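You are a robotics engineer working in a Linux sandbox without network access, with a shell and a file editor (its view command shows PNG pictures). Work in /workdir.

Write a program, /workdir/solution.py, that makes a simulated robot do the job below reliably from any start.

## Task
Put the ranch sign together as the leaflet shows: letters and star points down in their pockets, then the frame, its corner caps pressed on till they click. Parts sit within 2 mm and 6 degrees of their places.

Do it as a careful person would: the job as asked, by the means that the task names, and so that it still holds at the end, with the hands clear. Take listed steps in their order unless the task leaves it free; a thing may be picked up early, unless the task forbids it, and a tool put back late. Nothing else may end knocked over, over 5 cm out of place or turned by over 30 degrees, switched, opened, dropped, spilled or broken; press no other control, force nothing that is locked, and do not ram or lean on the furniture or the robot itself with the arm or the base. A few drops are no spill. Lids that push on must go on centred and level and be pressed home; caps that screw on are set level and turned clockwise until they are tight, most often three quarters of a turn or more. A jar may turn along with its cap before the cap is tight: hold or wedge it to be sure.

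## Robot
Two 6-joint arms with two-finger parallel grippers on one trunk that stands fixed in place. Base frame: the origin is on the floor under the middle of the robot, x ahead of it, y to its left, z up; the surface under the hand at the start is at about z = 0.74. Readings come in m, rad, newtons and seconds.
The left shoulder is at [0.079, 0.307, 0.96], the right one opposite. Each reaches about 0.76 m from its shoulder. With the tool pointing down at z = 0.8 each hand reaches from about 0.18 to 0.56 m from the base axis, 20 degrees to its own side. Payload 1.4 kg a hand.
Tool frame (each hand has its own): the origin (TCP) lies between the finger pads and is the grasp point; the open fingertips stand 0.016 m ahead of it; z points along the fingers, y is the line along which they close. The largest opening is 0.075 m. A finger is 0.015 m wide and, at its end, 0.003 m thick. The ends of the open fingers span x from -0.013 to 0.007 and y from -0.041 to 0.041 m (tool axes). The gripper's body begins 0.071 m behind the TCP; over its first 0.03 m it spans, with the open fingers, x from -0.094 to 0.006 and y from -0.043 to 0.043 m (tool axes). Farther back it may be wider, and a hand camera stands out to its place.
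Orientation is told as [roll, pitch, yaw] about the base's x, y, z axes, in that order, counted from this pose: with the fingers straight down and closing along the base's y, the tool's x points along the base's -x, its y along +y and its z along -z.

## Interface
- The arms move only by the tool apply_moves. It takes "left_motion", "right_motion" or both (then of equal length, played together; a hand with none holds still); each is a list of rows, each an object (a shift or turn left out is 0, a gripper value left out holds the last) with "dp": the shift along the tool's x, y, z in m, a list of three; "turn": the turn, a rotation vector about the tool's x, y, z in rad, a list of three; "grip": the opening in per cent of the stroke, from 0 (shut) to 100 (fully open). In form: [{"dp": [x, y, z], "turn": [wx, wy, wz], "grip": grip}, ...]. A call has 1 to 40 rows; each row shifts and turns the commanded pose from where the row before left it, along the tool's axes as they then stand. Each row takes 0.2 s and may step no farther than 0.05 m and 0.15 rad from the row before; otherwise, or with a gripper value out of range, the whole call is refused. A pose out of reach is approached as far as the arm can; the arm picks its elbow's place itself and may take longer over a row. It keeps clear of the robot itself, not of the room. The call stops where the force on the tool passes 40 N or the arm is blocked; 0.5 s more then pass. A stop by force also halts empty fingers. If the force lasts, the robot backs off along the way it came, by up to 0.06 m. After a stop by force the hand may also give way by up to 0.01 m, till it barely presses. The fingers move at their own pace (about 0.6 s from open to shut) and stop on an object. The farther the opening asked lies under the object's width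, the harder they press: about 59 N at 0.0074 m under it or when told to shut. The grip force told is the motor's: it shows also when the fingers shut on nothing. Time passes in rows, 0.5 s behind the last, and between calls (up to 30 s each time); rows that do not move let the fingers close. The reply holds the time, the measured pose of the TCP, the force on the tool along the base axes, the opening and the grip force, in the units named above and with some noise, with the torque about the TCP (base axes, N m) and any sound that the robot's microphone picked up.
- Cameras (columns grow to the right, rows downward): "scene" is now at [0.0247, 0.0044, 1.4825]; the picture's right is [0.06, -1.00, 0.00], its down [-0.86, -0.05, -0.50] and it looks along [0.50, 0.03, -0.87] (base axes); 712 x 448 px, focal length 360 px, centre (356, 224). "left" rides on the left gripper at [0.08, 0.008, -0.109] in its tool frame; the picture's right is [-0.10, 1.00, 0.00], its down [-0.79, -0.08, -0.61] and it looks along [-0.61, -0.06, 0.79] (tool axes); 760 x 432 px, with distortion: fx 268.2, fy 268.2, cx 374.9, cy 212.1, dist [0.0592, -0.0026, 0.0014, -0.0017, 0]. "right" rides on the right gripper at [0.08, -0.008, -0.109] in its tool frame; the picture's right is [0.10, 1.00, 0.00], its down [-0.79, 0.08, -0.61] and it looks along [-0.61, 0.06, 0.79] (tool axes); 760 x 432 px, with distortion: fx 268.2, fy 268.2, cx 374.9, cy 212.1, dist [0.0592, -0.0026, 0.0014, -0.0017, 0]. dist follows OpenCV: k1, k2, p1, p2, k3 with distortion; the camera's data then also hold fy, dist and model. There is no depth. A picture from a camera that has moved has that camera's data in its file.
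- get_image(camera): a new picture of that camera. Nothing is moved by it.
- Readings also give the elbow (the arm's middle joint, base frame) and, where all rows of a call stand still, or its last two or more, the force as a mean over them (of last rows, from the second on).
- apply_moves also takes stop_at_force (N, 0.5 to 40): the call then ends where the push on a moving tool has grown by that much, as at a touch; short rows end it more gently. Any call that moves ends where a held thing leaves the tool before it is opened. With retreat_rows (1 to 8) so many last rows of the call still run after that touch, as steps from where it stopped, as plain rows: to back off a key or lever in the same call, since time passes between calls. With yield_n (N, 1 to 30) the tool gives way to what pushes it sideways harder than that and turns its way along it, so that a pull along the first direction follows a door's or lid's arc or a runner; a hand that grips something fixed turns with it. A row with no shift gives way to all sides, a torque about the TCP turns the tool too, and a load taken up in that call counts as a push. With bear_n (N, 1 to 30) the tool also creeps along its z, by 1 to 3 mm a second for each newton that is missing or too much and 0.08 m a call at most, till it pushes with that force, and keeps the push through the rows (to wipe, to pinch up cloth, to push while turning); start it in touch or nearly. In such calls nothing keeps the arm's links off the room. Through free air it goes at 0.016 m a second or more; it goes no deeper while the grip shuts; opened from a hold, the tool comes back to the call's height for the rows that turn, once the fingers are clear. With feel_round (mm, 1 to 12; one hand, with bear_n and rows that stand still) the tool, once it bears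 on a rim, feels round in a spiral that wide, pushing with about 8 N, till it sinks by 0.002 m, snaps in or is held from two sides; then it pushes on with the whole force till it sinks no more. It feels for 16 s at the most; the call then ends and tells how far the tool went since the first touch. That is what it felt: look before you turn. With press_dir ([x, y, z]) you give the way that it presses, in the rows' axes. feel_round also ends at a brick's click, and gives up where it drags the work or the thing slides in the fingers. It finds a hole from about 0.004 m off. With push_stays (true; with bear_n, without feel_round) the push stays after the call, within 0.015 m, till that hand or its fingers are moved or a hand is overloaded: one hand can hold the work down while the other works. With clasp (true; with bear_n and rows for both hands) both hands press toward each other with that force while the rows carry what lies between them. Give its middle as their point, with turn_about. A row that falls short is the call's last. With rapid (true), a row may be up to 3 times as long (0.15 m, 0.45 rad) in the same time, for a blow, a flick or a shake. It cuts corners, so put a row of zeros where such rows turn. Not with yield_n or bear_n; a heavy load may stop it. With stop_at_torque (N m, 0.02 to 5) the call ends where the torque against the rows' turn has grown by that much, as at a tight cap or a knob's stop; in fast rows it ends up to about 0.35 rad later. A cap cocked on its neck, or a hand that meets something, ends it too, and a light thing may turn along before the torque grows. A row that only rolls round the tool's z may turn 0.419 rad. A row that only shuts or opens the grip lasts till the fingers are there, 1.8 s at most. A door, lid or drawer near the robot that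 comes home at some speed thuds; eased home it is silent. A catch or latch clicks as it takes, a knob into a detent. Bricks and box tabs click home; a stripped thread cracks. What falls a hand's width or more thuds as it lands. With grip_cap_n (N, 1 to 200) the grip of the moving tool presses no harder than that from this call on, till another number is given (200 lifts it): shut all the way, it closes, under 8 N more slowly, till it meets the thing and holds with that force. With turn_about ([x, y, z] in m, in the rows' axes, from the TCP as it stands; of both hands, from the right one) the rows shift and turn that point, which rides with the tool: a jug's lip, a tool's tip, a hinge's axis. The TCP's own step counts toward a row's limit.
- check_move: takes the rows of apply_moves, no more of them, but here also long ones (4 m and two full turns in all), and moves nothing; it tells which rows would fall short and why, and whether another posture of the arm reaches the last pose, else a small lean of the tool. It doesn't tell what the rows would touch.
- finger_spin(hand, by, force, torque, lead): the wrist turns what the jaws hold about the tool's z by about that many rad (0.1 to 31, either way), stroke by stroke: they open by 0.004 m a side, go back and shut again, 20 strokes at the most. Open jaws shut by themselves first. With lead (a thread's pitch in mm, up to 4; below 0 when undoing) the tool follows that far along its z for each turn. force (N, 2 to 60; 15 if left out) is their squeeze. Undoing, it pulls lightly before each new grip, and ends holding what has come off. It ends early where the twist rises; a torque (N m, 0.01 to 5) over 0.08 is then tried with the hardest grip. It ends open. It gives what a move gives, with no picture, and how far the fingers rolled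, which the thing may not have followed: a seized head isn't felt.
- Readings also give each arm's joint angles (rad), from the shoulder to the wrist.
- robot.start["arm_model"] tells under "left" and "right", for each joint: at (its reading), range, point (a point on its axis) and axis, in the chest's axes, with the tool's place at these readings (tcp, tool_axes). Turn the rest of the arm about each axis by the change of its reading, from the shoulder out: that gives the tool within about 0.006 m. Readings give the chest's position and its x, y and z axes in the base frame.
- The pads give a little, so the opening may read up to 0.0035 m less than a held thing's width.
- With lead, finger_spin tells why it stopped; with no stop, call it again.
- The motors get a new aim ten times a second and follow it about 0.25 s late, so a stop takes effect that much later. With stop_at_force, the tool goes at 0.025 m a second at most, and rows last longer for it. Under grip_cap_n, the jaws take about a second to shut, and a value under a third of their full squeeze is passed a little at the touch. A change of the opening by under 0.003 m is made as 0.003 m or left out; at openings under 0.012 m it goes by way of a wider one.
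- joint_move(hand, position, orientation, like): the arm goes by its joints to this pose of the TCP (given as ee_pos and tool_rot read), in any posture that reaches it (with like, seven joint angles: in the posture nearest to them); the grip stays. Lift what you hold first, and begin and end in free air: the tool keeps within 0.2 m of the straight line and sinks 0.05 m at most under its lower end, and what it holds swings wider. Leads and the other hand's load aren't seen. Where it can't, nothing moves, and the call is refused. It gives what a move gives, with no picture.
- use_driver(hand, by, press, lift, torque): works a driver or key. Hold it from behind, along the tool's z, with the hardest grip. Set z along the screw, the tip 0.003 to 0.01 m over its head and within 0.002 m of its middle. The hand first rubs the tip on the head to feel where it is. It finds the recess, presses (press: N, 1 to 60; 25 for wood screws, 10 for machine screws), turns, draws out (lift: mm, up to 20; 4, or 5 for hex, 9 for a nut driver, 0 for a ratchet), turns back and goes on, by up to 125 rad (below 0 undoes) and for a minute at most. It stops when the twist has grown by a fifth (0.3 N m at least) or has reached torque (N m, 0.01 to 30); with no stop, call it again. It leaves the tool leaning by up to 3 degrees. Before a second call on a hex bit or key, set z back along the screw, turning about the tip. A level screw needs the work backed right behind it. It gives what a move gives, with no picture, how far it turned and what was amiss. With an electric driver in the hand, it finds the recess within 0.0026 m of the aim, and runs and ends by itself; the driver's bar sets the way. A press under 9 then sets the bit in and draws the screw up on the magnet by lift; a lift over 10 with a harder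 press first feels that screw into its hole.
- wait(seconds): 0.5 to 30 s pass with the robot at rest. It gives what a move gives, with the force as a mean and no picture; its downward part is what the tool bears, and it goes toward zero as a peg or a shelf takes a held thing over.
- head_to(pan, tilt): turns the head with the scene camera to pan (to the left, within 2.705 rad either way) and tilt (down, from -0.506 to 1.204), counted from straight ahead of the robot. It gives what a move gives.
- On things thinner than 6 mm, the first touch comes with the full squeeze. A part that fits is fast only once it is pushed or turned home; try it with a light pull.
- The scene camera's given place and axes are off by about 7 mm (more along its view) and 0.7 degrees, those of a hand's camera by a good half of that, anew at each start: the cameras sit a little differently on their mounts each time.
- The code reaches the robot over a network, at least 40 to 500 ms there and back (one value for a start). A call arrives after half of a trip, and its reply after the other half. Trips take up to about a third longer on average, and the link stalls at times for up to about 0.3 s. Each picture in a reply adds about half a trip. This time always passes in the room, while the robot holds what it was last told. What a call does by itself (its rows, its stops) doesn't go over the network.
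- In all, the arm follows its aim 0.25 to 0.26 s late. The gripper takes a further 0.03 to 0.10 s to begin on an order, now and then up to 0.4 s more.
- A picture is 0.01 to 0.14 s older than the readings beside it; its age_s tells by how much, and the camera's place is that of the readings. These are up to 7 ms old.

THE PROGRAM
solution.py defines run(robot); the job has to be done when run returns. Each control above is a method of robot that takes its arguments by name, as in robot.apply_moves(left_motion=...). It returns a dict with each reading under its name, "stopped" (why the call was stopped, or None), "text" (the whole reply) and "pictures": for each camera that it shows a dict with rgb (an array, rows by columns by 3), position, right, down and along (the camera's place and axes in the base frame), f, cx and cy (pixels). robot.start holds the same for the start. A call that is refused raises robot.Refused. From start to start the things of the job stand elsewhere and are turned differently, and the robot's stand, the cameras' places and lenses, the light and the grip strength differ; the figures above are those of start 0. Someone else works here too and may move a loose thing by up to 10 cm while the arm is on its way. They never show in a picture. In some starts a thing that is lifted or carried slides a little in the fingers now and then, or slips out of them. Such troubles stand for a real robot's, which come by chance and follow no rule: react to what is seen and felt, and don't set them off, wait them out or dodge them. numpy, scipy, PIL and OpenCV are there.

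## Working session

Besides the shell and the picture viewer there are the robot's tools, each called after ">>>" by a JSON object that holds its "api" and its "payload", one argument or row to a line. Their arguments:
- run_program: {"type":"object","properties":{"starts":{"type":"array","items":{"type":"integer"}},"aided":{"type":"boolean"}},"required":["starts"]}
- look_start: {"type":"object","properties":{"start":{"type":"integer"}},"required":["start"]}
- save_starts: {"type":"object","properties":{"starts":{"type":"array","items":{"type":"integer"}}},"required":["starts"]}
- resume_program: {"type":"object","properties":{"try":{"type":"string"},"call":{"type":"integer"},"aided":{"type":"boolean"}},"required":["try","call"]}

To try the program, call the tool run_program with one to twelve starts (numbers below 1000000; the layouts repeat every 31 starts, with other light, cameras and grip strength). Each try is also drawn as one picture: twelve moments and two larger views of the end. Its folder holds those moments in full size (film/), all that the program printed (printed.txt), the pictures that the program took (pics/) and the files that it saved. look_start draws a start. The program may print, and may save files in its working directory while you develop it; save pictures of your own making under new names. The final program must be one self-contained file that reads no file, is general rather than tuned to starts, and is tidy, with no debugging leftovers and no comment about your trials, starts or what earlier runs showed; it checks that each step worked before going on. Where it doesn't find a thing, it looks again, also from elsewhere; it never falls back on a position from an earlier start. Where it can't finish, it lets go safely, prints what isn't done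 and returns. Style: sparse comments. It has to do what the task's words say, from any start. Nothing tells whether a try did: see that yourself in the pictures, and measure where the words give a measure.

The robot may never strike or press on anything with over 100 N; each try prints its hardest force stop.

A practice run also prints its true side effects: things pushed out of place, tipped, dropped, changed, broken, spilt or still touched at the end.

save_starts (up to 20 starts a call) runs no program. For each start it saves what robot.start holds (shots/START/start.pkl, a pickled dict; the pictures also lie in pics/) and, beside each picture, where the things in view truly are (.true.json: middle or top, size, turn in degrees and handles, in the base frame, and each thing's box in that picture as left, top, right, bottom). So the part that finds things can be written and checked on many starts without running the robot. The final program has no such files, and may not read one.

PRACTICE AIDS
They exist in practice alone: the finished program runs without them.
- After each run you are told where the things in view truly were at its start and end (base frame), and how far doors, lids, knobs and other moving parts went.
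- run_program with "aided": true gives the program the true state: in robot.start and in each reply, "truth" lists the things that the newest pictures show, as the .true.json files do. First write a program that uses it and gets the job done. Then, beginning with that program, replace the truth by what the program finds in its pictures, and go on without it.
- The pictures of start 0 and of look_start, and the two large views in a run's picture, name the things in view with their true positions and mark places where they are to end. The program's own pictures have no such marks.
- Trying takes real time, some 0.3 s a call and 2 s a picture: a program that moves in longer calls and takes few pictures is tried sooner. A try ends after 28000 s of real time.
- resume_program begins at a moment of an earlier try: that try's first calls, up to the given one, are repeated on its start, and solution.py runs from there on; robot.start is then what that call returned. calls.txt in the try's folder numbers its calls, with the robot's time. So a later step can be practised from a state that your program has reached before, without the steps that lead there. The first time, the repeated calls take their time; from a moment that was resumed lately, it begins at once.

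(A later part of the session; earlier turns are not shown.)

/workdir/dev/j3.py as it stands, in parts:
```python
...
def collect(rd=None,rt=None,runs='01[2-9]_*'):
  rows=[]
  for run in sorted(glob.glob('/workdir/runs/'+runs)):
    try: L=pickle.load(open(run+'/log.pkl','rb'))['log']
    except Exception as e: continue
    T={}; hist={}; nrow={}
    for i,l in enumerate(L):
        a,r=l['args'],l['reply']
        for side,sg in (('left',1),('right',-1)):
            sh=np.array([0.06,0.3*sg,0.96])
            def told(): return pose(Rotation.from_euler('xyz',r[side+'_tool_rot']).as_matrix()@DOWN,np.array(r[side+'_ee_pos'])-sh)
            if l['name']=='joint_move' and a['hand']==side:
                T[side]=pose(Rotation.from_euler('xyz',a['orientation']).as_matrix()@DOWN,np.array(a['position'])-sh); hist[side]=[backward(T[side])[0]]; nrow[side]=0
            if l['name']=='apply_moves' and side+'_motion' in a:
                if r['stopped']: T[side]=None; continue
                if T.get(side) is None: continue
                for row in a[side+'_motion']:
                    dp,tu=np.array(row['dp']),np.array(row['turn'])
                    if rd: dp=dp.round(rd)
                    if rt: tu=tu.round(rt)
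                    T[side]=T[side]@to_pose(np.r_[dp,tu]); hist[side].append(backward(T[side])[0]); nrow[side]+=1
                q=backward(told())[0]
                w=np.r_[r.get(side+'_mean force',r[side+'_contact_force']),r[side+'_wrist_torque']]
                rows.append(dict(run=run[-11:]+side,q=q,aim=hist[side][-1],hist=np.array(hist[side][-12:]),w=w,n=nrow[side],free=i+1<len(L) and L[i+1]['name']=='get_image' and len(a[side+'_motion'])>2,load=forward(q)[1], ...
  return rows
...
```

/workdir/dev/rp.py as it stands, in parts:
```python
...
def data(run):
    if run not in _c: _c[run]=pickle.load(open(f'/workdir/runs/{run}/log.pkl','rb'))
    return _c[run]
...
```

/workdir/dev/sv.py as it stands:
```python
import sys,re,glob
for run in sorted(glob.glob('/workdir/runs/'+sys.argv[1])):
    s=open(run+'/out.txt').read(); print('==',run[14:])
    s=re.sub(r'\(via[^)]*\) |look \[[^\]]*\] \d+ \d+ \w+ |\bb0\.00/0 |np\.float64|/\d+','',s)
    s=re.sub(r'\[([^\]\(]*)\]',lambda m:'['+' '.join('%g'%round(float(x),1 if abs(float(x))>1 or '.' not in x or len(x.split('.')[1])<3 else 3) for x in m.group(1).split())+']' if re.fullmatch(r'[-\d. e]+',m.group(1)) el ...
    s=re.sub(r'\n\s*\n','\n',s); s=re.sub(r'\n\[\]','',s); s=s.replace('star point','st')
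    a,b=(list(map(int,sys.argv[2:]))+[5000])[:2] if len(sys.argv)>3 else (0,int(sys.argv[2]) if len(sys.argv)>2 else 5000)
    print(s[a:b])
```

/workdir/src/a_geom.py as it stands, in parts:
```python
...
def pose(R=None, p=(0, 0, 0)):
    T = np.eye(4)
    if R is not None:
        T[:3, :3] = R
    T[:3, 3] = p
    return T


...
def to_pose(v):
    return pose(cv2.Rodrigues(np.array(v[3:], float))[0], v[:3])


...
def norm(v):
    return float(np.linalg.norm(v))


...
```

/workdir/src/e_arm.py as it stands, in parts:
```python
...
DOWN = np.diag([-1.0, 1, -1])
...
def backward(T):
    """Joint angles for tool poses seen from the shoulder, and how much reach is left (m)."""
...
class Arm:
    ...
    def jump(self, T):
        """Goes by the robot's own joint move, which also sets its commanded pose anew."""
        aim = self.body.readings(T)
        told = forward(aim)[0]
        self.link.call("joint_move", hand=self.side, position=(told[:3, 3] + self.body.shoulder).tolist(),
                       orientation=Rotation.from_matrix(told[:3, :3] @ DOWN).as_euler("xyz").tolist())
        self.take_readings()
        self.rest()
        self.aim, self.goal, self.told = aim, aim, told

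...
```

```bash
cd /workdir/dev; python sv.py '017_start38' 7000; python sv.py '017_start49' 4000
```

```text
== 017_start38
[]
9 DRAG st right 66 [0.761 -0.161] [0.263 -0.275 21.5] #8 b0.91 d2.5 #10 b0.91 d2.1 #12 b0.71 d2.9 #14 b0.89 d2.0 calibrated right 4
#16 b0.81 d3.0 p0.71 [-4.7 -4.6 2.8] #18 p0.85 [1.3 2.3 0.4] #20 p0.79 [0.4 0.8 0.3] over [0.252 1.5 10.7] on [-0.915 1.1 -1.4] #23 off [-48.8 0.778 1.3]
#25 [('st', 0.94, True)]
59 EXAMINE st [0.712 -0.161] #31 b0.90 d3.0 r [(0.67, 0), (0.37, 5), (0.36, 5), (0.35, 4)] is 0 TRUTH z0.751 tilt 0
66 st right lean 46 to None #33 b0.87 d2.7 p0.71 [-2 -5.8 1.6] #35 p0.57 [0.1 -0.2 0.5] miss [1 -0.9 -0.2] w-0.9 w-1.4 
#39 b0.88 d6.5 h0.45|0.47 [-2.1 0.2 2.6 0 0.8 -0.1] down [-0.1 1.6 -0.4 0.5 -0.2 -0]
94 st left lean -15 to 1 #45 b0.90 d19.2 #47 b0.86 d3.2 #49 b0.88 d1.6 #51 b0.93 d1.6 calibrated left 4
#53 b0.96 d1.3 p0.76 [2.1 0.1 0.3] #55 p0.71 [-0.1 -0.3 -0.1] miss [-0.2 0.5 0.1] w-1.1 w-1.6 
  try 0 #59 b0.88 d1.8 h0.37|0.43 [0.6 0.4 1.6 0.2 -4.9 -0.2] end [-0.7 0.7 -0.9 0.1 0.4 -0] HOME
#63 b0.78 d2.6 s0.64 rise -0.8   LEFT True TRUTH z0.764 tilt 0
#65 b0.86 d2.1 s0.69 rise 0.1 inspected st 1 1
162 DRAG long rail left 47 [0.663 0.614] [0 -11 16] #72 p0.58 [2 -2.6 -0.8] #74 p0.60 [-0 0.3 -0] #76 p0.43 [-0.1 -0.1 0] over [1.4 -0.482 11.7] on [0.002 -0.446 -1.2] #79 off [-31 -36.7 2.2]
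#81 [('long rail', 0.86, True)]
196 EXAMINE long rail [0.635 0.579] #87 r [(0.63, 0)] lean 0.63 1 is 0 TRUTH z0.748 tilt 0
203 DRAG long rail left 63 [0.635 0.584] [-160 -11 16] #89 p0.64 [3.4 -0.7 0.2] #91 p0.60 [-2.6 1.4 0.2] #93 p0.54 [-0.4 -0.1 0] over [-2.1 -0.553 7] on [0.182 0.495 -1.3] #96 off [-24.7 7.5 0.582]
#98 [('long rail', 0.81, True)]
236 EXAMINE long rail [0.614 0.588] #104 r [(0.63, 0)] lean 0.63 1 is 0 TRUTH z0.748 tilt 0
242 DRAG long rail left 63 [0.617 0.592] [-160 -11 16] #106 p0.64 [3.6 -0.3 0.3] #108 p0.64 [-2.6 0.9 0.3] #110 p0.57 [-0.3 0 0.1] over [1.4 -0.564 12.4] on [0.017 -0.433 -1.1] #113 off [-25 8.3 0.796]
#115 [('long rail', 0.82, True)]
275 EXAMINE long rail [0.597 0.599] #121 r [(0.62, 0)] lean 0.62 1 is 0 TRUTH z0.748 tilt 0
281 DRAG long rail left 66 [0.597 0.601] [-160 -11 16] #123 p0.65 [3.4 -0.7 0.2] #125 p0.66 [-2.5 0.9 0.3] #127 p0.56 [-0.3 0 0.1] over [0.9 -0.709 10.6] on [1.1 -0.854 2.4] #130 off [-25.3 9.1 1.8]
#132 [('long rail', 0.85, True), ('long rail', 0.82, True)]
314 EXAMINE long rail [0.556 0.472] #138 b0.89 d2.0 r [(0.7, 0)] is 0 TRUTH z0.748 tilt 0
320 EXAMINE long rail [0.589 0.602] #140 r [(0.61, 0)] lean 0.61 1 is 0 TRUTH z0.748 tilt 0
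324 DRAG long rail left 66 [0.591 0.608] [-160 -11 16] #142 p0.63 [-0.1 0.9 0.1] #144 p0.65 [-1.8 1 0.2] #146 p0.56 [-0.2 0.1 0] over [0.513 -0.5 11] on [-0.948 -0.542 -0.972] #149 off [-26.1 7.5 1.4]
#151 [('long rail', 0.78, True)]
357 EXAMINE long rail [0.575 0.611] #157 r [(0.57, 0)] lean 0.58 1 is 0 TRUTH z0.748 tilt 0
362 DRAG long rail left 40 [0.576 0.614] [-160 -11 16] #159 p0.60 [3.2 -0 0.1] #161 p0.67 [-3 0 0.4] #163 p0.63 [-0.2 0.1 0.1] over [0.7 0.092 11] on [0.342 -0.981 -0.769] #166 off [-26.1 3.2 1.1]
#168 [('long rail', 0.7, True)]
395 EXAMINE long rail [0.555 0.618] #174 r [(0.6, 0)] lean 0.60 1 is 0 TRUTH z0.748 tilt 0
[('long rail', 0.65, True)]
408 EXAMINE long rail [0.561 0.617] #179 r [(0.6, 0)] lean 0.60 1 is 0 TRUTH z0.748 tilt 0
[('long rail', 0.67, True)]
422 EXAMINE long rail [0.561 0.617] #184 r [(0.59, 0)] lean 0.59 1 is 0 TRUTH z0.748 tilt 0
[('long rail', 0.64, True)]
435 EXAMINE long rail [0.561 0.617] #189 r [(0.6, 0)] lean 0.60 1 is 0 TRUTH z0.748 tilt 0
[('long rail', 0.65, True)]
449 EXAMINE long rail [0.558 0.615] #194 r [(0.59, 0)] lean 0.58 1 is 0 TRUTH z0.748 tilt 0
[('long rail', 0.66, True)]
462 EXAMINE long rail [0.561 0.617] #199 r [(0.59, 0)] lean 0.59 1 is 0 TRUTH z0.748 tilt 0
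[('long rail', 0.65, True)]
475 EXAMINE long rail [0.561 0.617] #204 r [(0.59, 0)] lean 0.59 1 is 0 TRUTH z0.748 tilt 0
[('long rail', 0.65, True)]
489 EXAMINE long rail [0.558 0.615] #209 r [(0.59, 0)] lean 0.59 1 is 0 TRUTH z0.748 tilt 0
real 466 cpu 60 clock 501.0

== 017_start49
[]
4 DRAG H right 52 [0.725 -0.208] [-20 -26 18] #6 b0.81 d21.2 (resync [12.2 -10.3 14.8 0.4 0.7 -0.1] )
#9 b0.92 d5.3 (resync [17 13.8 16.7 -0.8 1.4 0.1] )
#12 b0.82 d3.7 #14 b0.92 d2.3 calibrated right 4
#16 p0.19 [0 0 0] p0.28 [0 0 0] 
TROUBLE! the part isn't where it was
[('H', 0.91, True)]
32 EXAMINE H [0.723 -0.208] #21 r [(0.75, 0), (0.27, 0), (0.24, 0), (0.23, 0)] is 0 TRUTH z0.749 tilt 0
37 DRAG H right 60 [0.723 -0.212] [-20 -26 18] #23 p0.82 [6.3 12.9 -0.1] #25 p0.37 [0 0 0] #27 p0.18 [0 0 0] over [1.8 1.9 12] on [-2.8 0.8 -6.1] #30 off [-53.1 -10.3 -8]
#32 [('H', 0.93, True)]
63 EXAMINE H [0.702 -0.212] #38 r [(0.69, 0), (0.27, 0), (0.22, 0), (0.16, 0)] is 0 TRUTH z0.749 tilt 0
69 DRAG H right 56 [0.706 -0.215] [-20 -26 18] #40 p0.83 [4.8 11.4 -0.4] #42 p0.38 [0 0 0] #44 p0.17 [0 0 0] over [1.2 2.1 11.2] on [-2.8 1.3 -5] #47 off [-52.1 -8.2 -4.1]
#49 [('H', 0.94, True)]
94 EXAMINE H [0.7 -0.214] #55 r [(0.6, 0), (0.27, 0), (0.14, 0), (0.13, 0)] lean 0.61 0 is 0 TRUTH z0.749 tilt 0
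100 DRAG H right 52 [0.692 -0.217] [-20 -26 18] #57 p0.71 [2.9 9.5 -0.3] #59 p0.34 [0 0 0] #61 p0.23 [0 0 0] over [-0.322 -0.349 6.4] on [-1.6 0.115 -3.2] #64 off [-51.5 -10.5 -5.5]
#66 [('H', 0.93, True)]
125 EXAMINE H [0.674 -0.218] #72 r [(0.61, 0), (0.6, 0), (0.27, 0), (0.13, 0)] lean 0.61 0 is 0 TRUTH z0.749 tilt 0
130 DRAG H right 47 [0.678 -0.2] [-20 -26 18] #74 p0.71 [3.1 9.1 -0.3] #76 p0.68 [-2 -3.8 0.2] #78 p0.60 [0.1 0.1 0] over [1.2 0.516 8.8] on [-2 0.424 -3.6] #81 off [-50.6 -10 -2.8]
#83 [('H', 0.95, True)]
156 EXAMINE H [0.6 -0.224] #89 b0.90 d6.7 r [(0.61, 0), (0.61, 0), (0.61, 0), (0.17, 0)] lean 0.62 0 is 0 TRUTH z0.749 tilt 0
162 H right lean 35 to 0 #91 b0.90 d6.9 p0.69 [-1.2 -3.7 -0.4] #93 p0.43 [0.1 -0.3 -0] miss [0 -1.6 0.8] w-0.7 w-1.1 
  try 0 #97 b0.80 d4.6 h0.67 [-1.5 -0.2 1.7 -0.6 0.1 -0.5] end [-2.3 -1.1 0.6 0.4 0.5 0.2] HOME
#101 b0.81 d1.8 s0.77 rise -0.4   LEFT True TRUTH z0.762 tilt 0
#103 b0.84 d1.3 s0.74 rise -0.2 inspected H 1 1
204 DRAG cap right 60 [0.729 -0.107] [5.1 0.904 15.5] #114 b0.82 d1.8 p1.00 [-5.8 1.1 0] #116 p0.95 [1.3 0.2 -0] #118 p0.74 [0.1 0 -0] over [-0.357 1.4 9] on [-1.3 1.9 -2.3] #121 off [-57 -9.8 -16.5]
#123 [('cap', 0.89, True)]
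232 EXAMINE cap [0.711 -0.111] #129 b0.87 d1.3 r [(0.7, 0), (0.54, 1), (0.5, 1), (0.49, 1)] is 0 
238 DRAG cap right 56 [0.712 -0.108] [5.1 0.904 15.5] #131 b0.91 d0.3 p1.00 [-6.5 -2.7 0] #133 p0.91 [0.6 -0 -0] #135 p0.79 [0.2 0.1 -0] over [-0.024 2.2 10.6] on [-1.2 1.3 -1.9] #138 off [-49 -9.5 -0.4]
#140 [('cap', 0.91, True)]
263 EXAMINE cap [0.664 -0.123] #146 b0.95 d1.6 r [(0.69, 0), (0.63, 1), (0.58, 1), (0.57, 1)] is 0 
269 cap right lean 46 to None #148 b0.84 d2.2 p1.00 [-5.5 -0.3 0] #150 p0.96 [-0.2 -0.1 -0] miss [-0.6 -1.5 0.3] w-0.5 w-0.9 
#154 b0.70 d3.7 h0.50|0.57 [-1 -0.2 0.3 0.2 0.7 -0.2] down [0.7 0.3 1.4 0.1 -1.1 -0.2]
287 cap left lean 0 to 0 #160 b0.90 d17.5 #162 b0.86 d3.3 #164 b0.86 d2.5 #166 b0.87 d0.8 calibrated left 4
#168 b0.79 d3.3 p0.67 [-2.2 3.8 -0] #170 p0.25 [0 0 0] miss [-1.8 0.2 -2.5] miss [-0.4 1.5 -3.9] miss [0.9 0.8 2.7] miss [2.2 -2.4 2.7] 
TROUBLE the fingers don't get down round the part
[('cap', 0.8, True)]
321 EXAMINE cap [0.498 0.033] #178 b0.78 d1.9 r [(0.14, 0), (0.13, 1), (0.12, 1), (0.12, 1)] lean 0.33 14 #180 b0.82 d1.2 r [(0.38, 0), (0.31, 1), (0.28, 2), (0.19, 1)] lean 0.50 10 is 1 
332 cap left lean 10 to None #182 b0.81 d1.5 p0.37 [0 0 0] p0.42 [-3.3 1.1 6.1] #184 p0.14 [0 0 0] miss [2.5 -2.6 3.1] miss [2.7 -0.9 5.3] miss [1.3 -1.7 4.5] miss [1.9 -0.7 4.1] 
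TROUBLE the fingers don't get down round the part
[('cap', 0.79, True)]
351 EXAMINE cap [0.496 0.035] #194 b0.79 d1.2 r [(0.24, 1), (0.22, 1), (0.22, 1), (0.17, 1)] lean 0.40 12 #196 b0.82 d0.7 r [(0.45, 0), (0.37, 1), (0.29, 1), (0.24, 1)] lean 0.48 12 is 0 
361 cap left lean -15 to 0 #198 b0.81 d1.7 p0.98 [-0.2 1 -0] #200 p1.00 [-0.4 0.1 0] miss [-0.8 0.6 -1.3] w-0.5 w-1.1 
  try 0 #204 b0.86 d2.6 h0.51|0.56 [0.1 -0.4 -0.9 0.2 0.2 0.1] (-2.1 0.7 -1.0) (
```

```bash
cd /workdir/dev; python sv.py '017_start49' 3900 6000; cat rp.py; cat devblock.py; cat /workdir/runs/017_start49/calls.txt | head -40
```

```text
== 017_start49
 -1.3] w-0.5 w-1.1 
  try 0 #204 b0.86 d2.6 h0.51|0.56 [0.1 -0.4 -0.9 0.2 0.2 0.1] (-2.1 0.7 -1.0) (0.4 0.2 -5.7) HEARD snap (0.1 0.4 -8.5) (-1.0 0.8 -7.0) HOME
  LEFT True 
real 431 cpu 56 clock 397.4

from common import *
KN={k.name:k for k in KINDS}; KN.update(enumerate(KINDS+TUMBLED))
_c={}
def data(run):
    if run not in _c: _c[run]=pickle.load(open(f'/workdir/runs/{run}/log.pkl','rb'))
    return _c[run]
def pic(run,n):
    l=data(run)['log'][n-1]; (c,p),=l['reply']['pictures'].items(); p=dict(p)
    k=sum(l['name']=='get_image' for l in data(run)['log'][:n-1])
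    f=sorted((f for f in glob.glob(f'/workdir/runs/{run}/pics/*.png') if '/000_' not in f),key=lambda f:int(f.split('/')[-1].split('_')[0]))[k]; assert f.endswith(c+'.png')
    p['rgb']=cv2.imread(f)[...,::-1]; return p
class FA:
    at=Arm.at
def sight(run,n):
    s=[s for s in data(run)['sights'] if s['n']==n][0]
    b=Bench(s['board'])
    for name,T,place in s['parts']: p=Part(KN[name],T); p.place=place; b.parts.append(p)
    a=FA(); a.side=s['side']; a.sign=1 if a.side=='left' else -1; a.body=Body(a.sign); a.body.z,a.body.P,a.body.q,a.body.spot=s['z'].copy(),s['P'].copy(),s['q'],s['spot']
    a.width,a.grasp,a.taken=s['width'],s['grasp'],s['taken']; a.held=None if s['held'] is None else b.parts[s['held']]
    v=View(pic(run,n)); a.picture=lambda:v
    return Sight(b,a)
def show(S,scale=1,roi=None): return overlay(S.view,[r[:2] for r in S.expected(S.body.camera())],scale,roi)
if __name__=='__main__':
    t=[]; opt=dict(n=2,scale=.85,roi=None,board=True,hand=True,raw=False); opt.update(eval('dict(%s)'%(sys.argv[2] if len(sys.argv)>2 else '')))
    for run,idx in eval(sys.argv[1]):
        for n in idx:
            S=sight(run,n)
            if opt['board']: S.board()
            if opt['hand'] and S.arm.held: S.in_hand()
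            if opt['raw']: t.append(label(overlay(S.view,[],opt['scale'],opt['roi']),f'{run} {n}'))
            t.append(label(show(S,opt['scale'],opt['roi']),f'{run} {n}'))
    save('a',montage(t,opt['n']))


# ================================================================ DEV ONLY
import os, sys, pickle, time, traceback
np.set_printoptions(suppress=True, precision=3, linewidth=200)
_OUT, _LOG, _SIGHTS, _STATE = None, [], [], {}
def note(*a, **k):
    print(*[str(x).replace('  ', ' ').replace('  ', ' ') if isinstance(x, np.ndarray) else x for x in a], **k, file=_OUT, flush=True)
def mmdeg(T): return (to_vec(T) / spread(1, 1, 1, 1, 1, 1)).round(1)
def mishap():
    e = sys.exc_info()[1]
    return (str(e)[:110],) if isinstance(e, Trouble) else (traceback.format_exc(),)
_RESTS = []
def keep_rest(a, n): _RESTS.append((a.side, n, a.goal.copy(), a.play.copy(), a.load.copy(), np.array([np.zeros(6) + t for t in a.trim]), a.body.q.copy(), bool(a.held), len(_LOG)))
def dev_stages(S): return [S[k] for k in _CFG.get('stages', range(5))]
def keep_sight(s):
    b, a = s.bench, s.arm
    _SIGHTS.append(dict(n=len(_LOG), side=a.side, z=a.body.z.copy(), P=a.body.P.copy(), q=a.body.q.copy(), spot=a.body.spot, width=a.width,
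                        grasp=a.grasp, taken=a.taken, held=b.parts.index(a.held) if a.held in b.parts else None, board=b.board,
                        parts=[((KINDS + TUMBLED).index(p.kind), p.T, p.place) for p in b.parts], by=sys._getframe(2).f_code.co_name))
    note('#%d' % len(_LOG), end=' ')
_NAMES = {'wooden %s letter' % k.name.lower(): k for k in LETTER_KINDS}
_NAMES.update({'star point': STAR, 'short frame rail': SHORT, 'long frame rail': LONG, 'corner cap': CAP})
def truth_of(part, goal):
    T = [t for t in _LOG[-1]['reply'].get('truth', []) if _NAMES.get(t['name']) is part.kind.whole]
    if not T: return ''
    t = min(T, key=lambda t: norm(t['centre'] - goal[:3, 3]))
    return 'TRUTH z%.3f tilt %s' % (t['centre'][2], t['tilt']) if norm(t['centre'] - goal[:3, 3]) < .04 else ''
class Logged:
    def __init__(s, robot): s.robot, s.start, s.Refused = robot, robot.start, robot.Refused
    def __getattr__(s, name):
        def f(**k):
            r = getattr(s.robot, name)(**k); c = dict(r)
            if c.get('pictures'): c['pictures'] = {n: {a: b for a, b in p.items() if a != 'rgb'} for n, p in c['pictures'].items()}
            _LOG.append(dict(name=name, args=k, reply=c))
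            if r.get('stopped'): note('STOP', r['stopped'][:150])
            if r.get('heard'): note('HEARD', r['heard'], end=' ')
            return r
        return f
_run = run
def run(robot):
    global _OUT
    _OUT, t0 = open('out.txt', 'w'), time.time()
    _modes()
    try: _run(Logged(robot))
    except Exception: traceback.print_exc(file=_OUT); print('CRASH')
    finally:
        note('\nreal', round(time.time() - t0), 'cpu', round(time.process_time()), 'clock', max(l['reply'].get('clock', 0) for l in _LOG))
        pickle.dump(dict(log=_LOG, sights=_SIGHTS, rests=_RESTS), open('log.pkl', 'wb'))
def _modes():
    if _CFG.get('far'):
        ignored, loose, look = [], Bench.loose, Job.look
        def far_look(job):
            first = job.bench is None
            look(job)
            if first:
                ignored.extend(Part(p.kind, p.T) for p in job.bench.parts if p.score < .68 or
                               min(norm((p.T[:3, 3] - a.body.shoulder)[:2]) for a in job.arms) < .63 or Planner(job.bench, job.arms, p, job.sour).best())
        Job.look = far_look
        Bench.loose = lambda b, kinds=KINDS: [p for p in loose(b, kinds) if kinds is KINDS or not any(alike(p, q) for q in ignored)]
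        Bench.lacking = lambda b, kinds: [p.kind for p in b.loose(kinds)]
    if _CFG.get('drop'):
        fit_in, left = Job.fit_in, list(_CFG['drop'])
        def dropping(job, move):
            arm, part = move.arm, move.part
            todo = [d for d in left if d[0] == part.kind.name[:3]]
            if not todo: return fit_in(job, move)
            left.remove(todo[0])
            _, how, height = todo[0]
            if how == 'place':
                T = shift(z=height) @ move.end @ to_pose([0.004, 0.01, 0, 0.2, 0.3, 0.2])
            else:
                planner = Planner(job.bench, job.arms, part, job.sour)
                A = shift(z=height) @ pose(ry(how * DEG) if part.kind is STAR else ry(how * DEG))
                T = planner.refuge(np.where([hold == (arm, move.grasp) for hold in planner.holds], 0, np.inf), A)
                if not T: note('NO DROP SPOT'); return fit_in(job, move)
                T = T[1]
            job.hover(arm, T)
            arm.grip(0.06)
            arm.go(shift(*(0.03 * T[:3, 2] + (0, 0, 0.02))) @ arm.at)
            arm.held = None
            raise Trouble('DROPPED ON PURPOSE')
        Job.fit_in = dropping
1 1.6 s joint_move
2 3.0 s joint_move
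3 4.2 s head_to
4 4.3 s get_image
5 10.7 s apply_moves
6 10.8 s get_image
7 13.6 s apply_moves
8 14.4 s joint_move
9 14.5 s get_image
10 18.2 s apply_moves
11 19.0 s joint_move
12 19.1 s get_image
13 21.9 s apply_moves
14 21.9 s get_image
15 25.9 s apply_moves
16 26.0 s get_image
17 30.4 s apply_moves
18 31.5 s head_to
19 31.6 s get_image
20 37.4 s apply_moves
21 37.5 s get_image
22 41.2 s apply_moves
23 41.3 s get_image
24 46.4 s apply_moves
25 46.5 s get_image
26 48.1 s apply_moves
27 48.2 s get_image
28 49.4 s apply_moves
29 51.4 s apply_moves
30 51.5 s get_image
31 55.4 s apply_moves
32 55.5 s get_image
33 57.4 s apply_moves
34 61.7 s apply_moves
35 62.8 s head_to
36 62.9 s get_image
37 68.8 s apply_moves
38 68.9 s get_image
39 73.0 s apply_moves
40 73.2 s get_image
```

```bash
cd /workdir/dev; python rp.py "[('017_start49',[6,16,23,25,27,168,170,178,180])]" "n=3,scale=.7"
```

```text
(no output)
```

View /workdir/view/a.png

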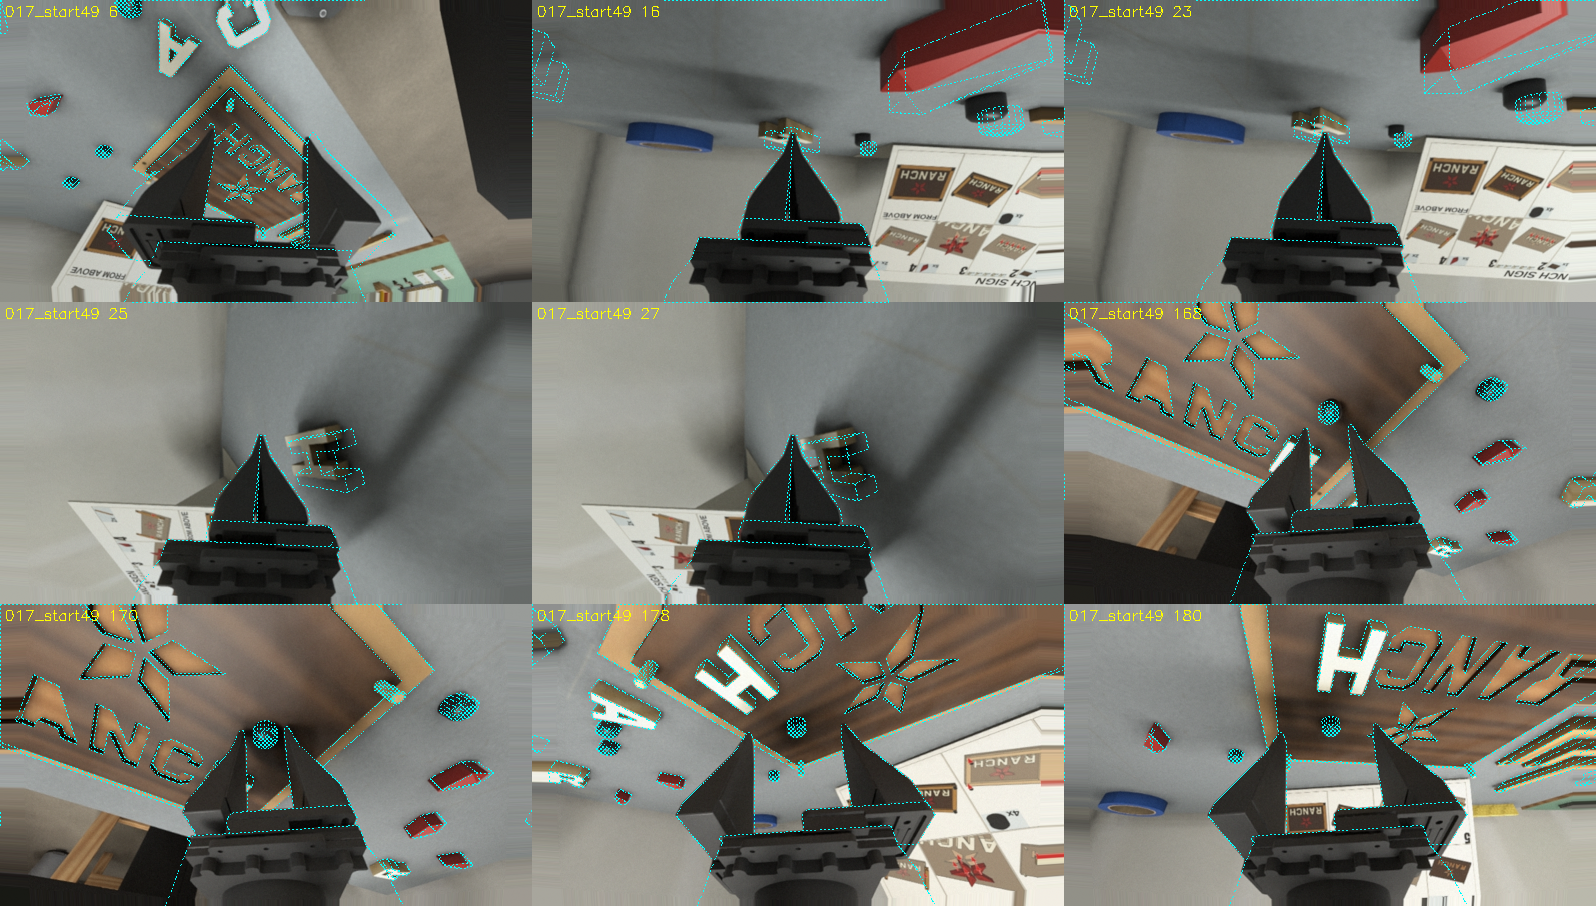

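```bash
cd /workdir/dev; cat > q1.py <<'E'
from common import *
from rp import data
import re
for run in sorted(glob.glob('/workdir/runs/01[5-7]_*')):
    run=run.split('/')[-1]
    try: d=data(run)
    except Exception as e: continue
    L=d['log']
    for k,l in enumerate(L):
        if l['name']=='joint_move' and k>2:
            p=L[k-1]; side=l['args']['hand']
            r=p['reply']
            print(run,k+1,side,'rows',len(p['args'].get(side+'_motion',[])),'q',np.round(r[side+'_joint angles'],2),'pos',np.round(r[side+'_ee_pos'],3),'want',np.round(l['args']['position'],3), 'after',np.round(l['reply'][side+'_ee_pos'],3))
            print('   ',r['text'][:300].replace('\n',' | '))
E
python q1.py | cut -c1-420
```

```text
015_start31 126 right rows 20 q [-0.45 -0.47  0.    1.96  0.9   1.47 -0.06] pos [ 0.31  -0.406  1.068] want [ 0.326 -0.391  1.085] after [ 0.326 -0.392  1.084]
    clock: 252.2 | left_ee_pos: [0.2715, 0.4996, 1.0901] | left_tool_rot: [-0.035, -0.751, 0.759] | left_contact_force: [-0.1, 0.7, 0.6] | left_wrist_torque: [0.0, 0.06, 0.0] | left_gripper_width: 0.0559 | left_grip_force: 0.1 | left_joint angles: [-0.784, -0.374, 0.0, 1.82, 0.944, 1.52, -0.017] | left_elbow: [0.0059, 
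015_start31 197 right rows 18 q [-0.47 -0.43  0.    1.96  0.87  1.42 -0.07] pos [ 0.321 -0.406  1.065] want [ 0.326 -0.391  1.086] after [ 0.326 -0.392  1.084]
    clock: 404.9 | left_ee_pos: [0.2739, 0.5011, 1.0885] | left_tool_rot: [-0.026, -0.747, 0.749] | left_contact_force: [0.3, 0.6, 0.3] | left_wrist_torque: [-0.01, 0.0, -0.02] | left_gripper_width: 0.024 | left_grip_force: 0.1 | left_joint angles: [-0.778, -0.363, 0.0, 1.817, 0.941, 1.524, -0.021] | left_elbow: [0.007
015_start43 22 right rows 14 q [-0.44 -0.33  0.    1.55  1.16  1.44 -0.17] pos [ 0.317 -0.406  1.146] want [ 0.311 -0.402  1.09 ] after [ 0.311 -0.404  1.09 ]
    clock: 30.4 | left_ee_pos: [0.2822, 0.4914, 1.0829] | left_tool_rot: [0.0, -0.708, 0.721] | left_contact_force: [1.4, 0.7, 1.5] | left_wrist_torque: [-0.01, 0.0, 0.02] | left_gripper_width: 0.075 | left_grip_force: 0.1 | left_joint angles: [-0.707, -0.337, 0.0, 1.806, 0.963, 1.58, 0.01] | left_elbow: [0.0092, 0.256
015_start43 334 right rows 23 q [-0.33 -0.44  0.    1.64  1.13  1.63 -0.13] pos [ 0.299 -0.397  1.145] want [ 0.317 -0.402  1.09 ] after [ 0.315 -0.401  1.093]
    clock: 716.8 | left_ee_pos: [0.257, 0.4879, 1.0863] | left_tool_rot: [-0.011, -0.729, 0.749] | left_contact_force: [0.4, 0.8, -0.2] | left_wrist_torque: [0.02, -0.01, 0.0] | left_gripper_width: 0.0263 | left_grip_force: 0.0 | left_joint angles: [-0.777, -0.426, 0.0, 1.854, 0.984, 1.541, -0.021] | left_elbow: [-0.00
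015_start43 644 left rows 9 q [ 0.8   0.71  0.    2.    0.99  2.01 -0.65] pos [0.273 0.216 0.8  ] want [0.279 0.194 0.787] after [0.273 0.216 0.8  ]
    clock: 1646.6 | left_ee_pos: [0.2728, 0.2158, 0.7998] | left_tool_rot: [-0.042, 0.688, -1.598] | left_contact_force: [-0.4, 5.6, 3.4] | left_wrist_torque: [0.01, 0.01, 0.01] | left_gripper_width: 0.0187 | left_grip_force: 57.3 | left_joint angles: [0.805, 0.709, 0.0, 1.997, 0.986, 2.007, -0.654] | left_elbow: [0.19
015_start43 652 left rows 17 q [0.58 0.84 0.   1.53 1.56 1.73 0.5 ] pos [0.256 0.178 0.859] want [0.26  0.486 1.082] after [0.261 0.486 1.083]
    clock: 1669.8 | left_ee_pos: [0.2561, 0.178, 0.8589] | left_tool_rot: [0.56, 0.611, 0.033] | left_contact_force: [-0.2, -0.1, -0.6] | left_wrist_torque: [0.04, 0.03, 0.01] | left_gripper_width: 0.0296 | left_grip_force: 0.1 | left_joint angles: [0.579, 0.843, 0.0, 1.532, 1.559, 1.726, 0.497] | left_elbow: [0.2419, 
016_start48 199 left rows 13 q [-0.75 -0.4   0.    1.91  0.89  1.55  0.03] pos [0.274 0.492 1.071] want [0.293 0.494 1.08 ] after [0.292 0.494 1.078]
    clock: 432.3 | left_ee_pos: [0.2745, 0.4925, 1.0707] | left_tool_rot: [-0.054, -0.742, 0.794] | left_contact_force: [1.2, -0.6, -1.4] | left_wrist_torque: [0.05, 0.01, 0.04] | left_gripper_width: 0.0748 | left_grip_force: 0.0 | left_joint angles: [-0.75, -0.401, 0.0, 1.913, 0.887, 1.546, 0.033] | left_elbow: [-0.00
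017_start42 73 right rows 22 q [-0.51 -0.48  0.    2.01  0.86  1.36 -0.1 ] pos [ 0.312 -0.406  1.061] want [ 0.321 -0.385  1.094] after [ 0.32  -0.387  1.093]
    clock: 163.8 | left_ee_pos: [0.2821, 0.4909, 1.0824] | left_tool_rot: [0.001, -0.707, 0.721] | left_contact_force: [0.6, 0.4, 0.0] | left_wrist_torque: [-0.05, 0.02, 0.05] | left_gripper_width: 0.0749 | left_grip_force: 0.1 | left_joint angles: [-0.705, -0.339, 0.0, 1.808, 0.965, 1.583, 0.012] | left_elbow: [0.008,
017_start48 148 right rows 27 q [-0.19 -0.35  0.    1.87  0.91  1.65  0.09] pos [ 0.348 -0.366  1.07 ] want [ 0.331 -0.386  1.084] after [ 0.333 -0.386  1.079]
    clock: 316.5 | left_ee_pos: [0.281, 0.4913, 1.0828] | left_tool_rot: [0.003, -0.712, 0.723] | left_contact_force: [0.4, 0.6, 0.3] | left_wrist_torque: [-0.05, 0.03, 0.03] | left_gripper_width: 0.075 | left_grip_force: 0.0 | left_joint angles: [-0.709, -0.342, 0.0, 1.81, 0.962, 1.583, 0.01] | left_elbow: [0.008, 0.2
017_start49 8 right rows 9 q [0.76 1.29 0.   0.37 1.53 1.59 0.56] pos [0.389 0.041 0.831] want [0.39  0.044 0.842] after [0.392 0.046 0.844]
    clock: 13.6 | left_ee_pos: [0.2818, 0.4928, 1.0837] | left_tool_rot: [0.0, -0.709, 0.726] | left_contact_force: [1.3, 0.3, 1.3] | left_wrist_torque: [0.04, -0.01, 0.0] | left_gripper_width: 0.075 | left_grip_force: 0.1 | left_joint angles: [-0.714, -0.333, 0.0, 1.798, 0.969, 1.58, 0.01] | left_elbow: [0.0101, 0.257
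017_start49 11 right rows 13 q [ 0.87  1.31  0.    0.35  1.55  1.6  -0.73] pos [0.392 0.042 0.831] want [0.395 0.045 0.843] after [0.393 0.041 0.836]
    clock: 18.2 | left_ee_pos: [0.2814, 0.4928, 1.0835] | left_tool_rot: [0.0, -0.707, 0.726] | left_contact_force: [0.0, 0.8, 0.6] | left_wrist_torque: [0.03, 0.04, 0.04] | left_gripper_width: 0.075 | left_grip_force: 0.2 | left_joint angles: [-0.714, -0.333, 0.0, 1.799, 0.969, 1.58, 0.01] | left_elbow: [0.0102, 0.256
```

```bash
cd /workdir/dev; cat > q2.py <<'E'
from common import *
from rp import data
for run,k in [('015_start31',126),('015_start43',22),('017_start42',73),('017_start48',148),('017_start49',8),('016_start48',199)]:
    L=data(run)['log']; p=L[k-2]; r=p['reply']
    t=[x for x in r['text'].split('\n') if not x.startswith(('left_','right_','chest','head','clock'))]
    print(run,k,t,[x for x in r if x not in L[0]['reply']])
    side=L[k-1]['args']['hand']
    rows=p['args'][side+'_motion']
    print('  dt',r['clock']-L[k-3]['reply'].get('clock',0) if 'clock' in L[k-3]['reply'] else r['clock']-L[k-4]['reply']['clock'],len(rows))
    # replay rows from previous reading
    j=k-3
    while side+'_ee_pos' not in L[j]['reply']: j-=1
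    q=L[j]['reply']; sh=np.array([0.06,0.3*(1 if side=='left' else -1),0.96])
    T=pose(Rotation.from_euler('xyz',q[side+'_tool_rot']).as_matrix()@DOWN,np.array(q[side+'_ee_pos'])-sh)
    for row in rows:
        T=T@to_pose(np.r_[row['dp'],row['turn']]); a,s=backward(T)
        print('     ',(T[:3,3]+sh).round(3),a.round(2),round(s,3), round(norm(row['dp']),3), round(norm(row['turn']),2))
    print('   got',r[side+'_ee_pos'],r[side+'_joint angles'])
E
python q2.py | cut -c1-220
```

```text
015_start31 126 ["right joints allow a turn about the tool's z of: [2.269, -2.094]"] ["right joints allow a turn about the tool's z of"]
  dt 4.599999999999994 20
      [0.316 0.103 0.828] [ 1.    0.67  1.56  0.48  0.12 -0.39] 0.109 0.027 0.08
      [0.333 0.084 0.838] [ 0.95  0.61  1.63  0.44  0.11 -0.38] 0.12 0.027 0.08
      [0.347 0.066 0.85 ] [ 0.9   0.57  1.65  0.46  0.11 -0.36] 0.123 0.026 0.06
      [0.361 0.048 0.862] [ 0.85  0.53  1.66  0.48  0.11 -0.35] 0.124 0.026 0.06
      [0.373 0.03  0.874] [ 0.81  0.49  1.68  0.5   0.1  -0.34] 0.128 0.025 0.06
      [0.385 0.012 0.885] [ 0.76  0.45  1.69  0.51  0.1  -0.33] 0.129 0.025 0.06
      [ 0.405 -0.027  0.908] [ 0.66  0.37  1.71  0.54  0.1  -0.3 ] 0.134 0.049 0.12
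      [ 0.419 -0.068  0.929] [ 0.57  0.29  1.74  0.58  0.09 -0.28] 0.139 0.048 0.12
      [ 0.428 -0.109  0.948] [ 0.47  0.21  1.77  0.61  0.09 -0.25] 0.143 0.047 0.12
      [ 0.432 -0.15   0.967] [ 0.37  0.14  1.79  0.64  0.08 -0.23] 0.148 0.045 0.12
      [ 0.431 -0.191  0.984] [ 0.27  0.06  1.81  0.67  0.08 -0.2 ] 0.152 0.044 0.12
      [ 0.425 -0.23   0.999] [ 0.18 -0.01  1.84  0.7   0.08 -0.18] 0.156 0.042 0.12
      [ 0.414 -0.267  1.014] [ 0.08 -0.09  1.86  0.74  0.08 -0.16] 0.16 0.041 0.12
      [ 0.4   -0.301  1.026] [-0.02 -0.16  1.88  0.77  0.07 -0.13] 0.164 0.039 0.12
      [ 0.381 -0.332  1.038] [-0.12 -0.24  1.9   0.8   0.07 -0.11] 0.168 0.038 0.12
      [ 0.36  -0.36   1.048] [-0.22 -0.31  1.93  0.84  0.07 -0.09] 0.173 0.036 0.12
      [ 0.337 -0.384  1.056] [-0.33 -0.38  1.95  0.87  0.07 -0.07] 0.177 0.035 0.12
      [ 0.32  -0.397  1.061] [-0.39 -0.43  1.96  0.89  0.07 -0.05] 0.18 0.021 0.08
      [ 0.312 -0.404  1.063] [-0.43 -0.46  1.97  0.9   0.07 -0.05] 0.181 0.012 0.04
      [ 0.312 -0.404  1.063] [-0.43 -0.46  1.97  0.9   0.07 -0.05] 0.181 0.0 0.0
   got [0.3102, -0.4058, 1.0685] [-0.454, -0.469, 0.0, 1.963, 0.899, 1.468, -0.056]
015_start43 22 ["right joints allow a turn about the tool's z of: [2.269, -1.92]"] ["right joints allow a turn about the tool's z of"]
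  dt 3.299999999999997 14
      [ 0.319 -0.272  0.839] [ 0.11 -0.19  2.65  0.12 -0.02  0.04] 0.331 0.036 0.02
      [ 0.323 -0.273  0.875] [ 0.1  -0.28  2.55  0.3  -0.    0.02] 0.309 0.036 0.02
      [ 0.323 -0.273  0.879] [ 0.1  -0.29  2.54  0.32 -0.    0.02] 0.305 0.005 0.0
      [ 0.341 -0.286  0.906] [ 0.04 -0.28  2.43  0.4   0.01 -0.  ] 0.28 0.034 0.04
      [ 0.355 -0.301  0.934] [-0.01 -0.28  2.32  0.49  0.03 -0.02] 0.255 0.035 0.04
      [ 0.364 -0.317  0.965] [-0.07 -0.28  2.21  0.57  0.04 -0.04] 0.231 0.036 0.04
      [ 0.368 -0.335  0.996] [-0.13 -0.29  2.1   0.67  0.06 -0.06] 0.207 0.036 0.04
      [ 0.367 -0.352  1.028] [-0.19 -0.29  1.99  0.76  0.07 -0.08] 0.185 0.036 0.04
      [ 0.361 -0.368  1.06 ] [-0.26 -0.3   1.87  0.86  0.09 -0.1 ] 0.163 0.037 0.04
      [ 0.35  -0.383  1.092] [-0.32 -0.31  1.76  0.97  0.1  -0.12] 0.142 0.037 0.04
      [ 0.335 -0.396  1.123] [-0.38 -0.32  1.65  1.07  0.12 -0.15] 0.122 0.037 0.04
      [ 0.322 -0.402  1.142] [-0.42 -0.33  1.57  1.14  0.13 -0.16] 0.11 0.024 0.03
      [ 0.315 -0.405  1.152] [-0.45 -0.33  1.53  1.17  0.14 -0.17] 0.104 0.013 0.02
      [ 0.315 -0.405  1.152] [-0.45 -0.33  1.53  1.17  0.14 -0.17] 0.104 0.0 0.0
   got [0.3167, -0.4056, 1.1461] [-0.445, -0.332, 0.0, 1.553, 1.161, 1.435, -0.166]
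017_start42 73 ["right joints allow a turn about the tool's z of: [2.269, -2.094]"] ["right joints allow a turn about the tool's z of"]
  dt 5.400000000000006 22
      [0.315 0.12  0.836] [ 1.01  0.5   2.17 -0.53  0.05 -0.04] 0.221 0.028 0.06
      [0.335 0.104 0.848] [ 0.96  0.46  2.2  -0.56  0.06 -0.04] 0.229 0.027 0.06
      [0.352 0.089 0.859] [ 0.91  0.42  2.2  -0.51  0.06 -0.04] 0.228 0.026 0.05
      [0.37  0.073 0.871] [ 0.86  0.38  2.18 -0.45  0.07 -0.03] 0.224 0.026 0.05
      [0.385 0.055 0.881] [ 0.81  0.34  2.18 -0.4   0.07 -0.03] 0.224 0.026 0.05
      [0.399 0.037 0.891] [ 0.76  0.31  2.17 -0.35  0.07 -0.03] 0.222 0.026 0.05
      [0.412 0.017 0.9  ] [ 0.71  0.27  2.17 -0.3   0.07 -0.03] 0.222 0.025 0.05
      [ 0.424 -0.003  0.91 ] [ 0.66  0.24  2.16 -0.25  0.07 -0.03] 0.22 0.025 0.05
      [ 0.433 -0.024  0.92 ] [ 0.61  0.2   2.16 -0.2   0.08 -0.03] 0.219 0.025 0.05
      [ 0.442 -0.045  0.929] [ 0.56  0.16  2.15 -0.15  0.08 -0.03] 0.218 0.025 0.05
      [ 0.454 -0.089  0.947] [ 0.46  0.09  2.14 -0.05  0.09 -0.03] 0.215 0.049 0.1
      [ 0.46  -0.134  0.965] [ 0.36  0.02  2.12  0.05  0.1  -0.03] 0.212 0.048 0.1
      [ 0.46  -0.178  0.981] [ 0.26 -0.04  2.11  0.15  0.11 -0.03] 0.21 0.047 0.1
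      [ 0.453 -0.221  0.997] [ 0.15 -0.11  2.1   0.25  0.12 -0.03] 0.207 0.046 0.1
      [ 0.441 -0.261  1.011] [ 0.05 -0.18  2.08  0.35  0.13 -0.04] 0.204 0.045 0.1
      [ 0.423 -0.299  1.024] [-0.06 -0.24  2.07  0.45  0.14 -0.04] 0.201 0.044 0.1
      [ 0.401 -0.333  1.036] [-0.17 -0.31  2.05  0.55  0.16 -0.05] 0.198 0.043 0.1
      [ 0.374 -0.363  1.047] [-0.28 -0.37  2.04  0.65  0.17 -0.06] 0.195 0.041 0.1
      [ 0.344 -0.387  1.057] [-0.39 -0.43  2.03  0.75  0.18 -0.08] 0.192 0.04 0.1
      [ 0.323 -0.4    1.062] [-0.46 -0.48  2.02  0.81  0.19 -0.09] 0.191 0.025 0.06
      [ 0.312 -0.405  1.065] [-0.5  -0.49  2.01  0.85  0.2  -0.1 ] 0.189 0.013 0.02
      [ 0.312 -0.405  1.065] [-0.5  -0.49  2.01  0.85  0.2  -0.1 ] 0.189 0.0 0.0
   got [0.3115, -0.4062, 1.0613] [-0.508, -0.482, 0.0, 2.011, 0.855, 1.365, -0.099]
017_start48 148 ["right joints allow a turn about the tool's z of: [2.094, -2.269]"] ["right joints allow a turn about the tool's z of"]
  dt 6.100000000000023 27
      [0.313 0.154 0.784] [ 0.98  0.89  2.19 -1.08  0.51 -1.53] 0.227 0.032 0.01
      [0.311 0.151 0.797] [ 0.98  0.82  2.22 -1.03  0.51 -1.53] 0.233 0.014 0.01
      [0.311 0.151 0.806] [ 0.98  0.79  2.23 -1.01  0.51 -1.53] 0.234 0.009 0.0
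      [0.346 0.14  0.816] [ 0.92  0.75  2.19 -0.92  0.48 -1.45] 0.227 0.038 0.14
      [0.375 0.124 0.824] [ 0.87  0.7   2.17 -0.84  0.45 -1.38] 0.222 0.035 0.13
      [0.402 0.105 0.834] [ 0.81  0.66  2.15 -0.75  0.42 -1.31] 0.217 0.034 0.13
      [0.427 0.083 0.844] [ 0.76  0.61  2.13 -0.67  0.39 -1.24] 0.213 0.034 0.13
      [0.449 0.059 0.855] [ 0.7   0.57  2.11 -0.58  0.36 -1.17] 0.209 0.034 0.13
      [0.469 0.033 0.867] [ 0.65  0.52  2.09 -0.5   0.34 -1.1 ] 0.205 0.034 0.13
      [0.485 0.006 0.879] [ 0.6   0.47  2.07 -0.42  0.31 -1.02] 0.201 0.034 0.13
      [ 0.498 -0.023  0.892] [ 0.54  0.42  2.05 -0.33  0.28 -0.95] 0.197 0.034 0.13
      [ 0.508 -0.053  0.905] [ 0.49  0.37  2.03 -0.25  0.26 -0.88] 0.194 0.034 0.13
      [ 0.514 -0.083  0.919] [ 0.43  0.32  2.02 -0.16  0.23 -0.81] 0.191 0.034 0.13
      [ 0.517 -0.114  0.933] [ 0.38  0.27  2.   -0.08  0.2  -0.74] 0.188 0.034 0.13
      [ 0.517 -0.144  0.947] [ 0.32  0.22  1.99  0.01  0.17 -0.66] 0.185 0.034 0.13
      [ 0.512 -0.175  0.961] [ 0.27  0.16  1.98  0.1   0.15 -0.59] 0.182 0.033 0.13
      [ 0.505 -0.204  0.976] [ 0.22  0.11  1.96  0.18  0.12 -0.52] 0.18 0.033 0.13
      [ 0.495 -0.232  0.99 ] [ 0.16  0.05  1.95  0.27  0.09 -0.44] 0.177 0.033 0.13
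      [ 0.481 -0.258  1.003] [ 0.11 -0.    1.94  0.36  0.06 -0.37] 0.175 0.033 0.13
      [ 0.465 -0.282  1.017] [ 0.06 -0.06  1.92  0.45  0.03 -0.29] 0.172 0.032 0.13
      [ 0.446 -0.304  1.03 ] [ 0.01 -0.12  1.91  0.54  0.   -0.21] 0.17 0.032 0.13
      [ 0.424 -0.324  1.042] [-0.04 -0.17  1.9   0.63 -0.02 -0.14] 0.167 0.032 0.13
      [ 0.401 -0.341  1.054] [-0.09 -0.23  1.88  0.72 -0.05 -0.06] 0.164 0.031 0.13
      [ 0.376 -0.355  1.065] [-0.13 -0.29  1.87  0.82 -0.09  0.02] 0.161 0.031 0.13
      [ 0.359 -0.363  1.072] [-0.16 -0.33  1.86  0.88 -0.11  0.08] 0.16 0.02 0.09
      [ 0.349 -0.366  1.076] [-0.18 -0.35  1.85  0.91 -0.12  0.11] 0.158 0.011 0.05
      [ 0.349 -0.366  1.076] [-0.18 -0.35  1.85  0.91 -0.12  0.11] 0.158 0.0 0.0
   got [0.3482, -0.3659, 1.0701] [-0.194, -0.347, 0.0, 1.868, 0.909, 1.649, 0.089]
017_start49 8 ["right joints allow a turn about the tool's z of: [1.396, 0.0]"] ["right joints allow a turn about the tool's z of"]
  dt 2.9000000000000004 9
      [0.356 0.015 0.886] [0.8  0.88 0.94 1.32 0.02 0.07] 0.031 0.012 0.1
      [0.365 0.021 0.88 ] [ 0.8   0.95  0.83  1.37 -0.    0.16] 0.022 0.012 0.09
      [0.372 0.027 0.873] [ 0.79  1.03  0.72  1.41 -0.    0.24] 0.015 0.011 0.09
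      [0.377 0.032 0.866] [ 0.78  1.1   0.61  1.45 -0.01  0.32] 0.009 0.011 0.09
      [0.383 0.036 0.858] [ 0.77  1.17  0.51  1.49 -0.01  0.4 ] 0.005 0.01 0.09
      [0.387 0.039 0.849] [ 0.77  1.22  0.43  1.52 -0.02  0.49] 0.002 0.01 0.09
      [0.389 0.04  0.843] [ 0.76  1.25  0.4   1.52 -0.02  0.54] 0.002 0.007 0.06
      [0.391 0.042 0.839] [ 0.76  1.26  0.4   1.51 -0.02  0.57] 0.002 0.005 0.03
      [0.391 0.042 0.839] [ 0.76  1.26  0.4   1.51 -0.02  0.57] 0.002 0.0 0.0
   got [0.3889, 0.0414, 0.8308] [0.763, 1.292, 0.0, 0.374, 1.529, 1.592, 0.564]
016_start48 199 ["left joints allow a turn about the tool's z of: [2.094, -2.094]"] ["left joints allow a turn about the tool's z of"]
  dt 4.199999999999989 13
      [0.447 0.255 0.84 ] [-0.14  0.32  2.06  0.26  0.07 -0.04] 0.2 0.041 0.13
      [0.45  0.286 0.871] [-0.06  0.25  2.04  0.34  0.07 -0.04] 0.195 0.044 0.09
      [0.446 0.318 0.898] [ 0.02  0.17  2.03  0.4   0.06 -0.04] 0.193 0.042 0.09
      [0.436 0.349 0.924] [ 0.11  0.09  2.01  0.46  0.06 -0.04] 0.19 0.041 0.09
      [0.423 0.378 0.949] [ 0.19  0.02  2.    0.52  0.05 -0.04] 0.187 0.041 0.09
      [0.405 0.405 0.973] [ 0.28 -0.06  1.99  0.58  0.05 -0.05] 0.184 0.04 0.09
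      [0.384 0.43  0.996] [ 0.37 -0.13  1.97  0.65  0.04 -0.05] 0.181 0.04 0.09
      [0.36  0.451 1.018] [ 0.46 -0.2   1.95  0.71  0.03 -0.04] 0.178 0.039 0.09
      [0.333 0.468 1.039] [ 0.55 -0.27  1.94  0.77  0.02 -0.04] 0.175 0.038 0.09
      [0.304 0.481 1.058] [ 0.64 -0.34  1.92  0.84  0.01 -0.04] 0.171 0.037 0.09
      [0.284 0.487 1.069] [ 0.7  -0.39  1.91  0.88  0.01 -0.04] 0.169 0.024 0.06
      [0.274 0.49  1.076] [ 0.73 -0.41  1.9   0.9  -0.   -0.04] 0.168 0.012 0.03
      [0.274 0.49  1.076] [ 0.73 -0.41  1.9   0.9  -0.   -0.04] 0.168 0.0 0.0
   got [0.2745, 0.4925, 1.0707] [-0.75, -0.401, 0.0, 1.913, 0.887, 1.546, 0.033]
```

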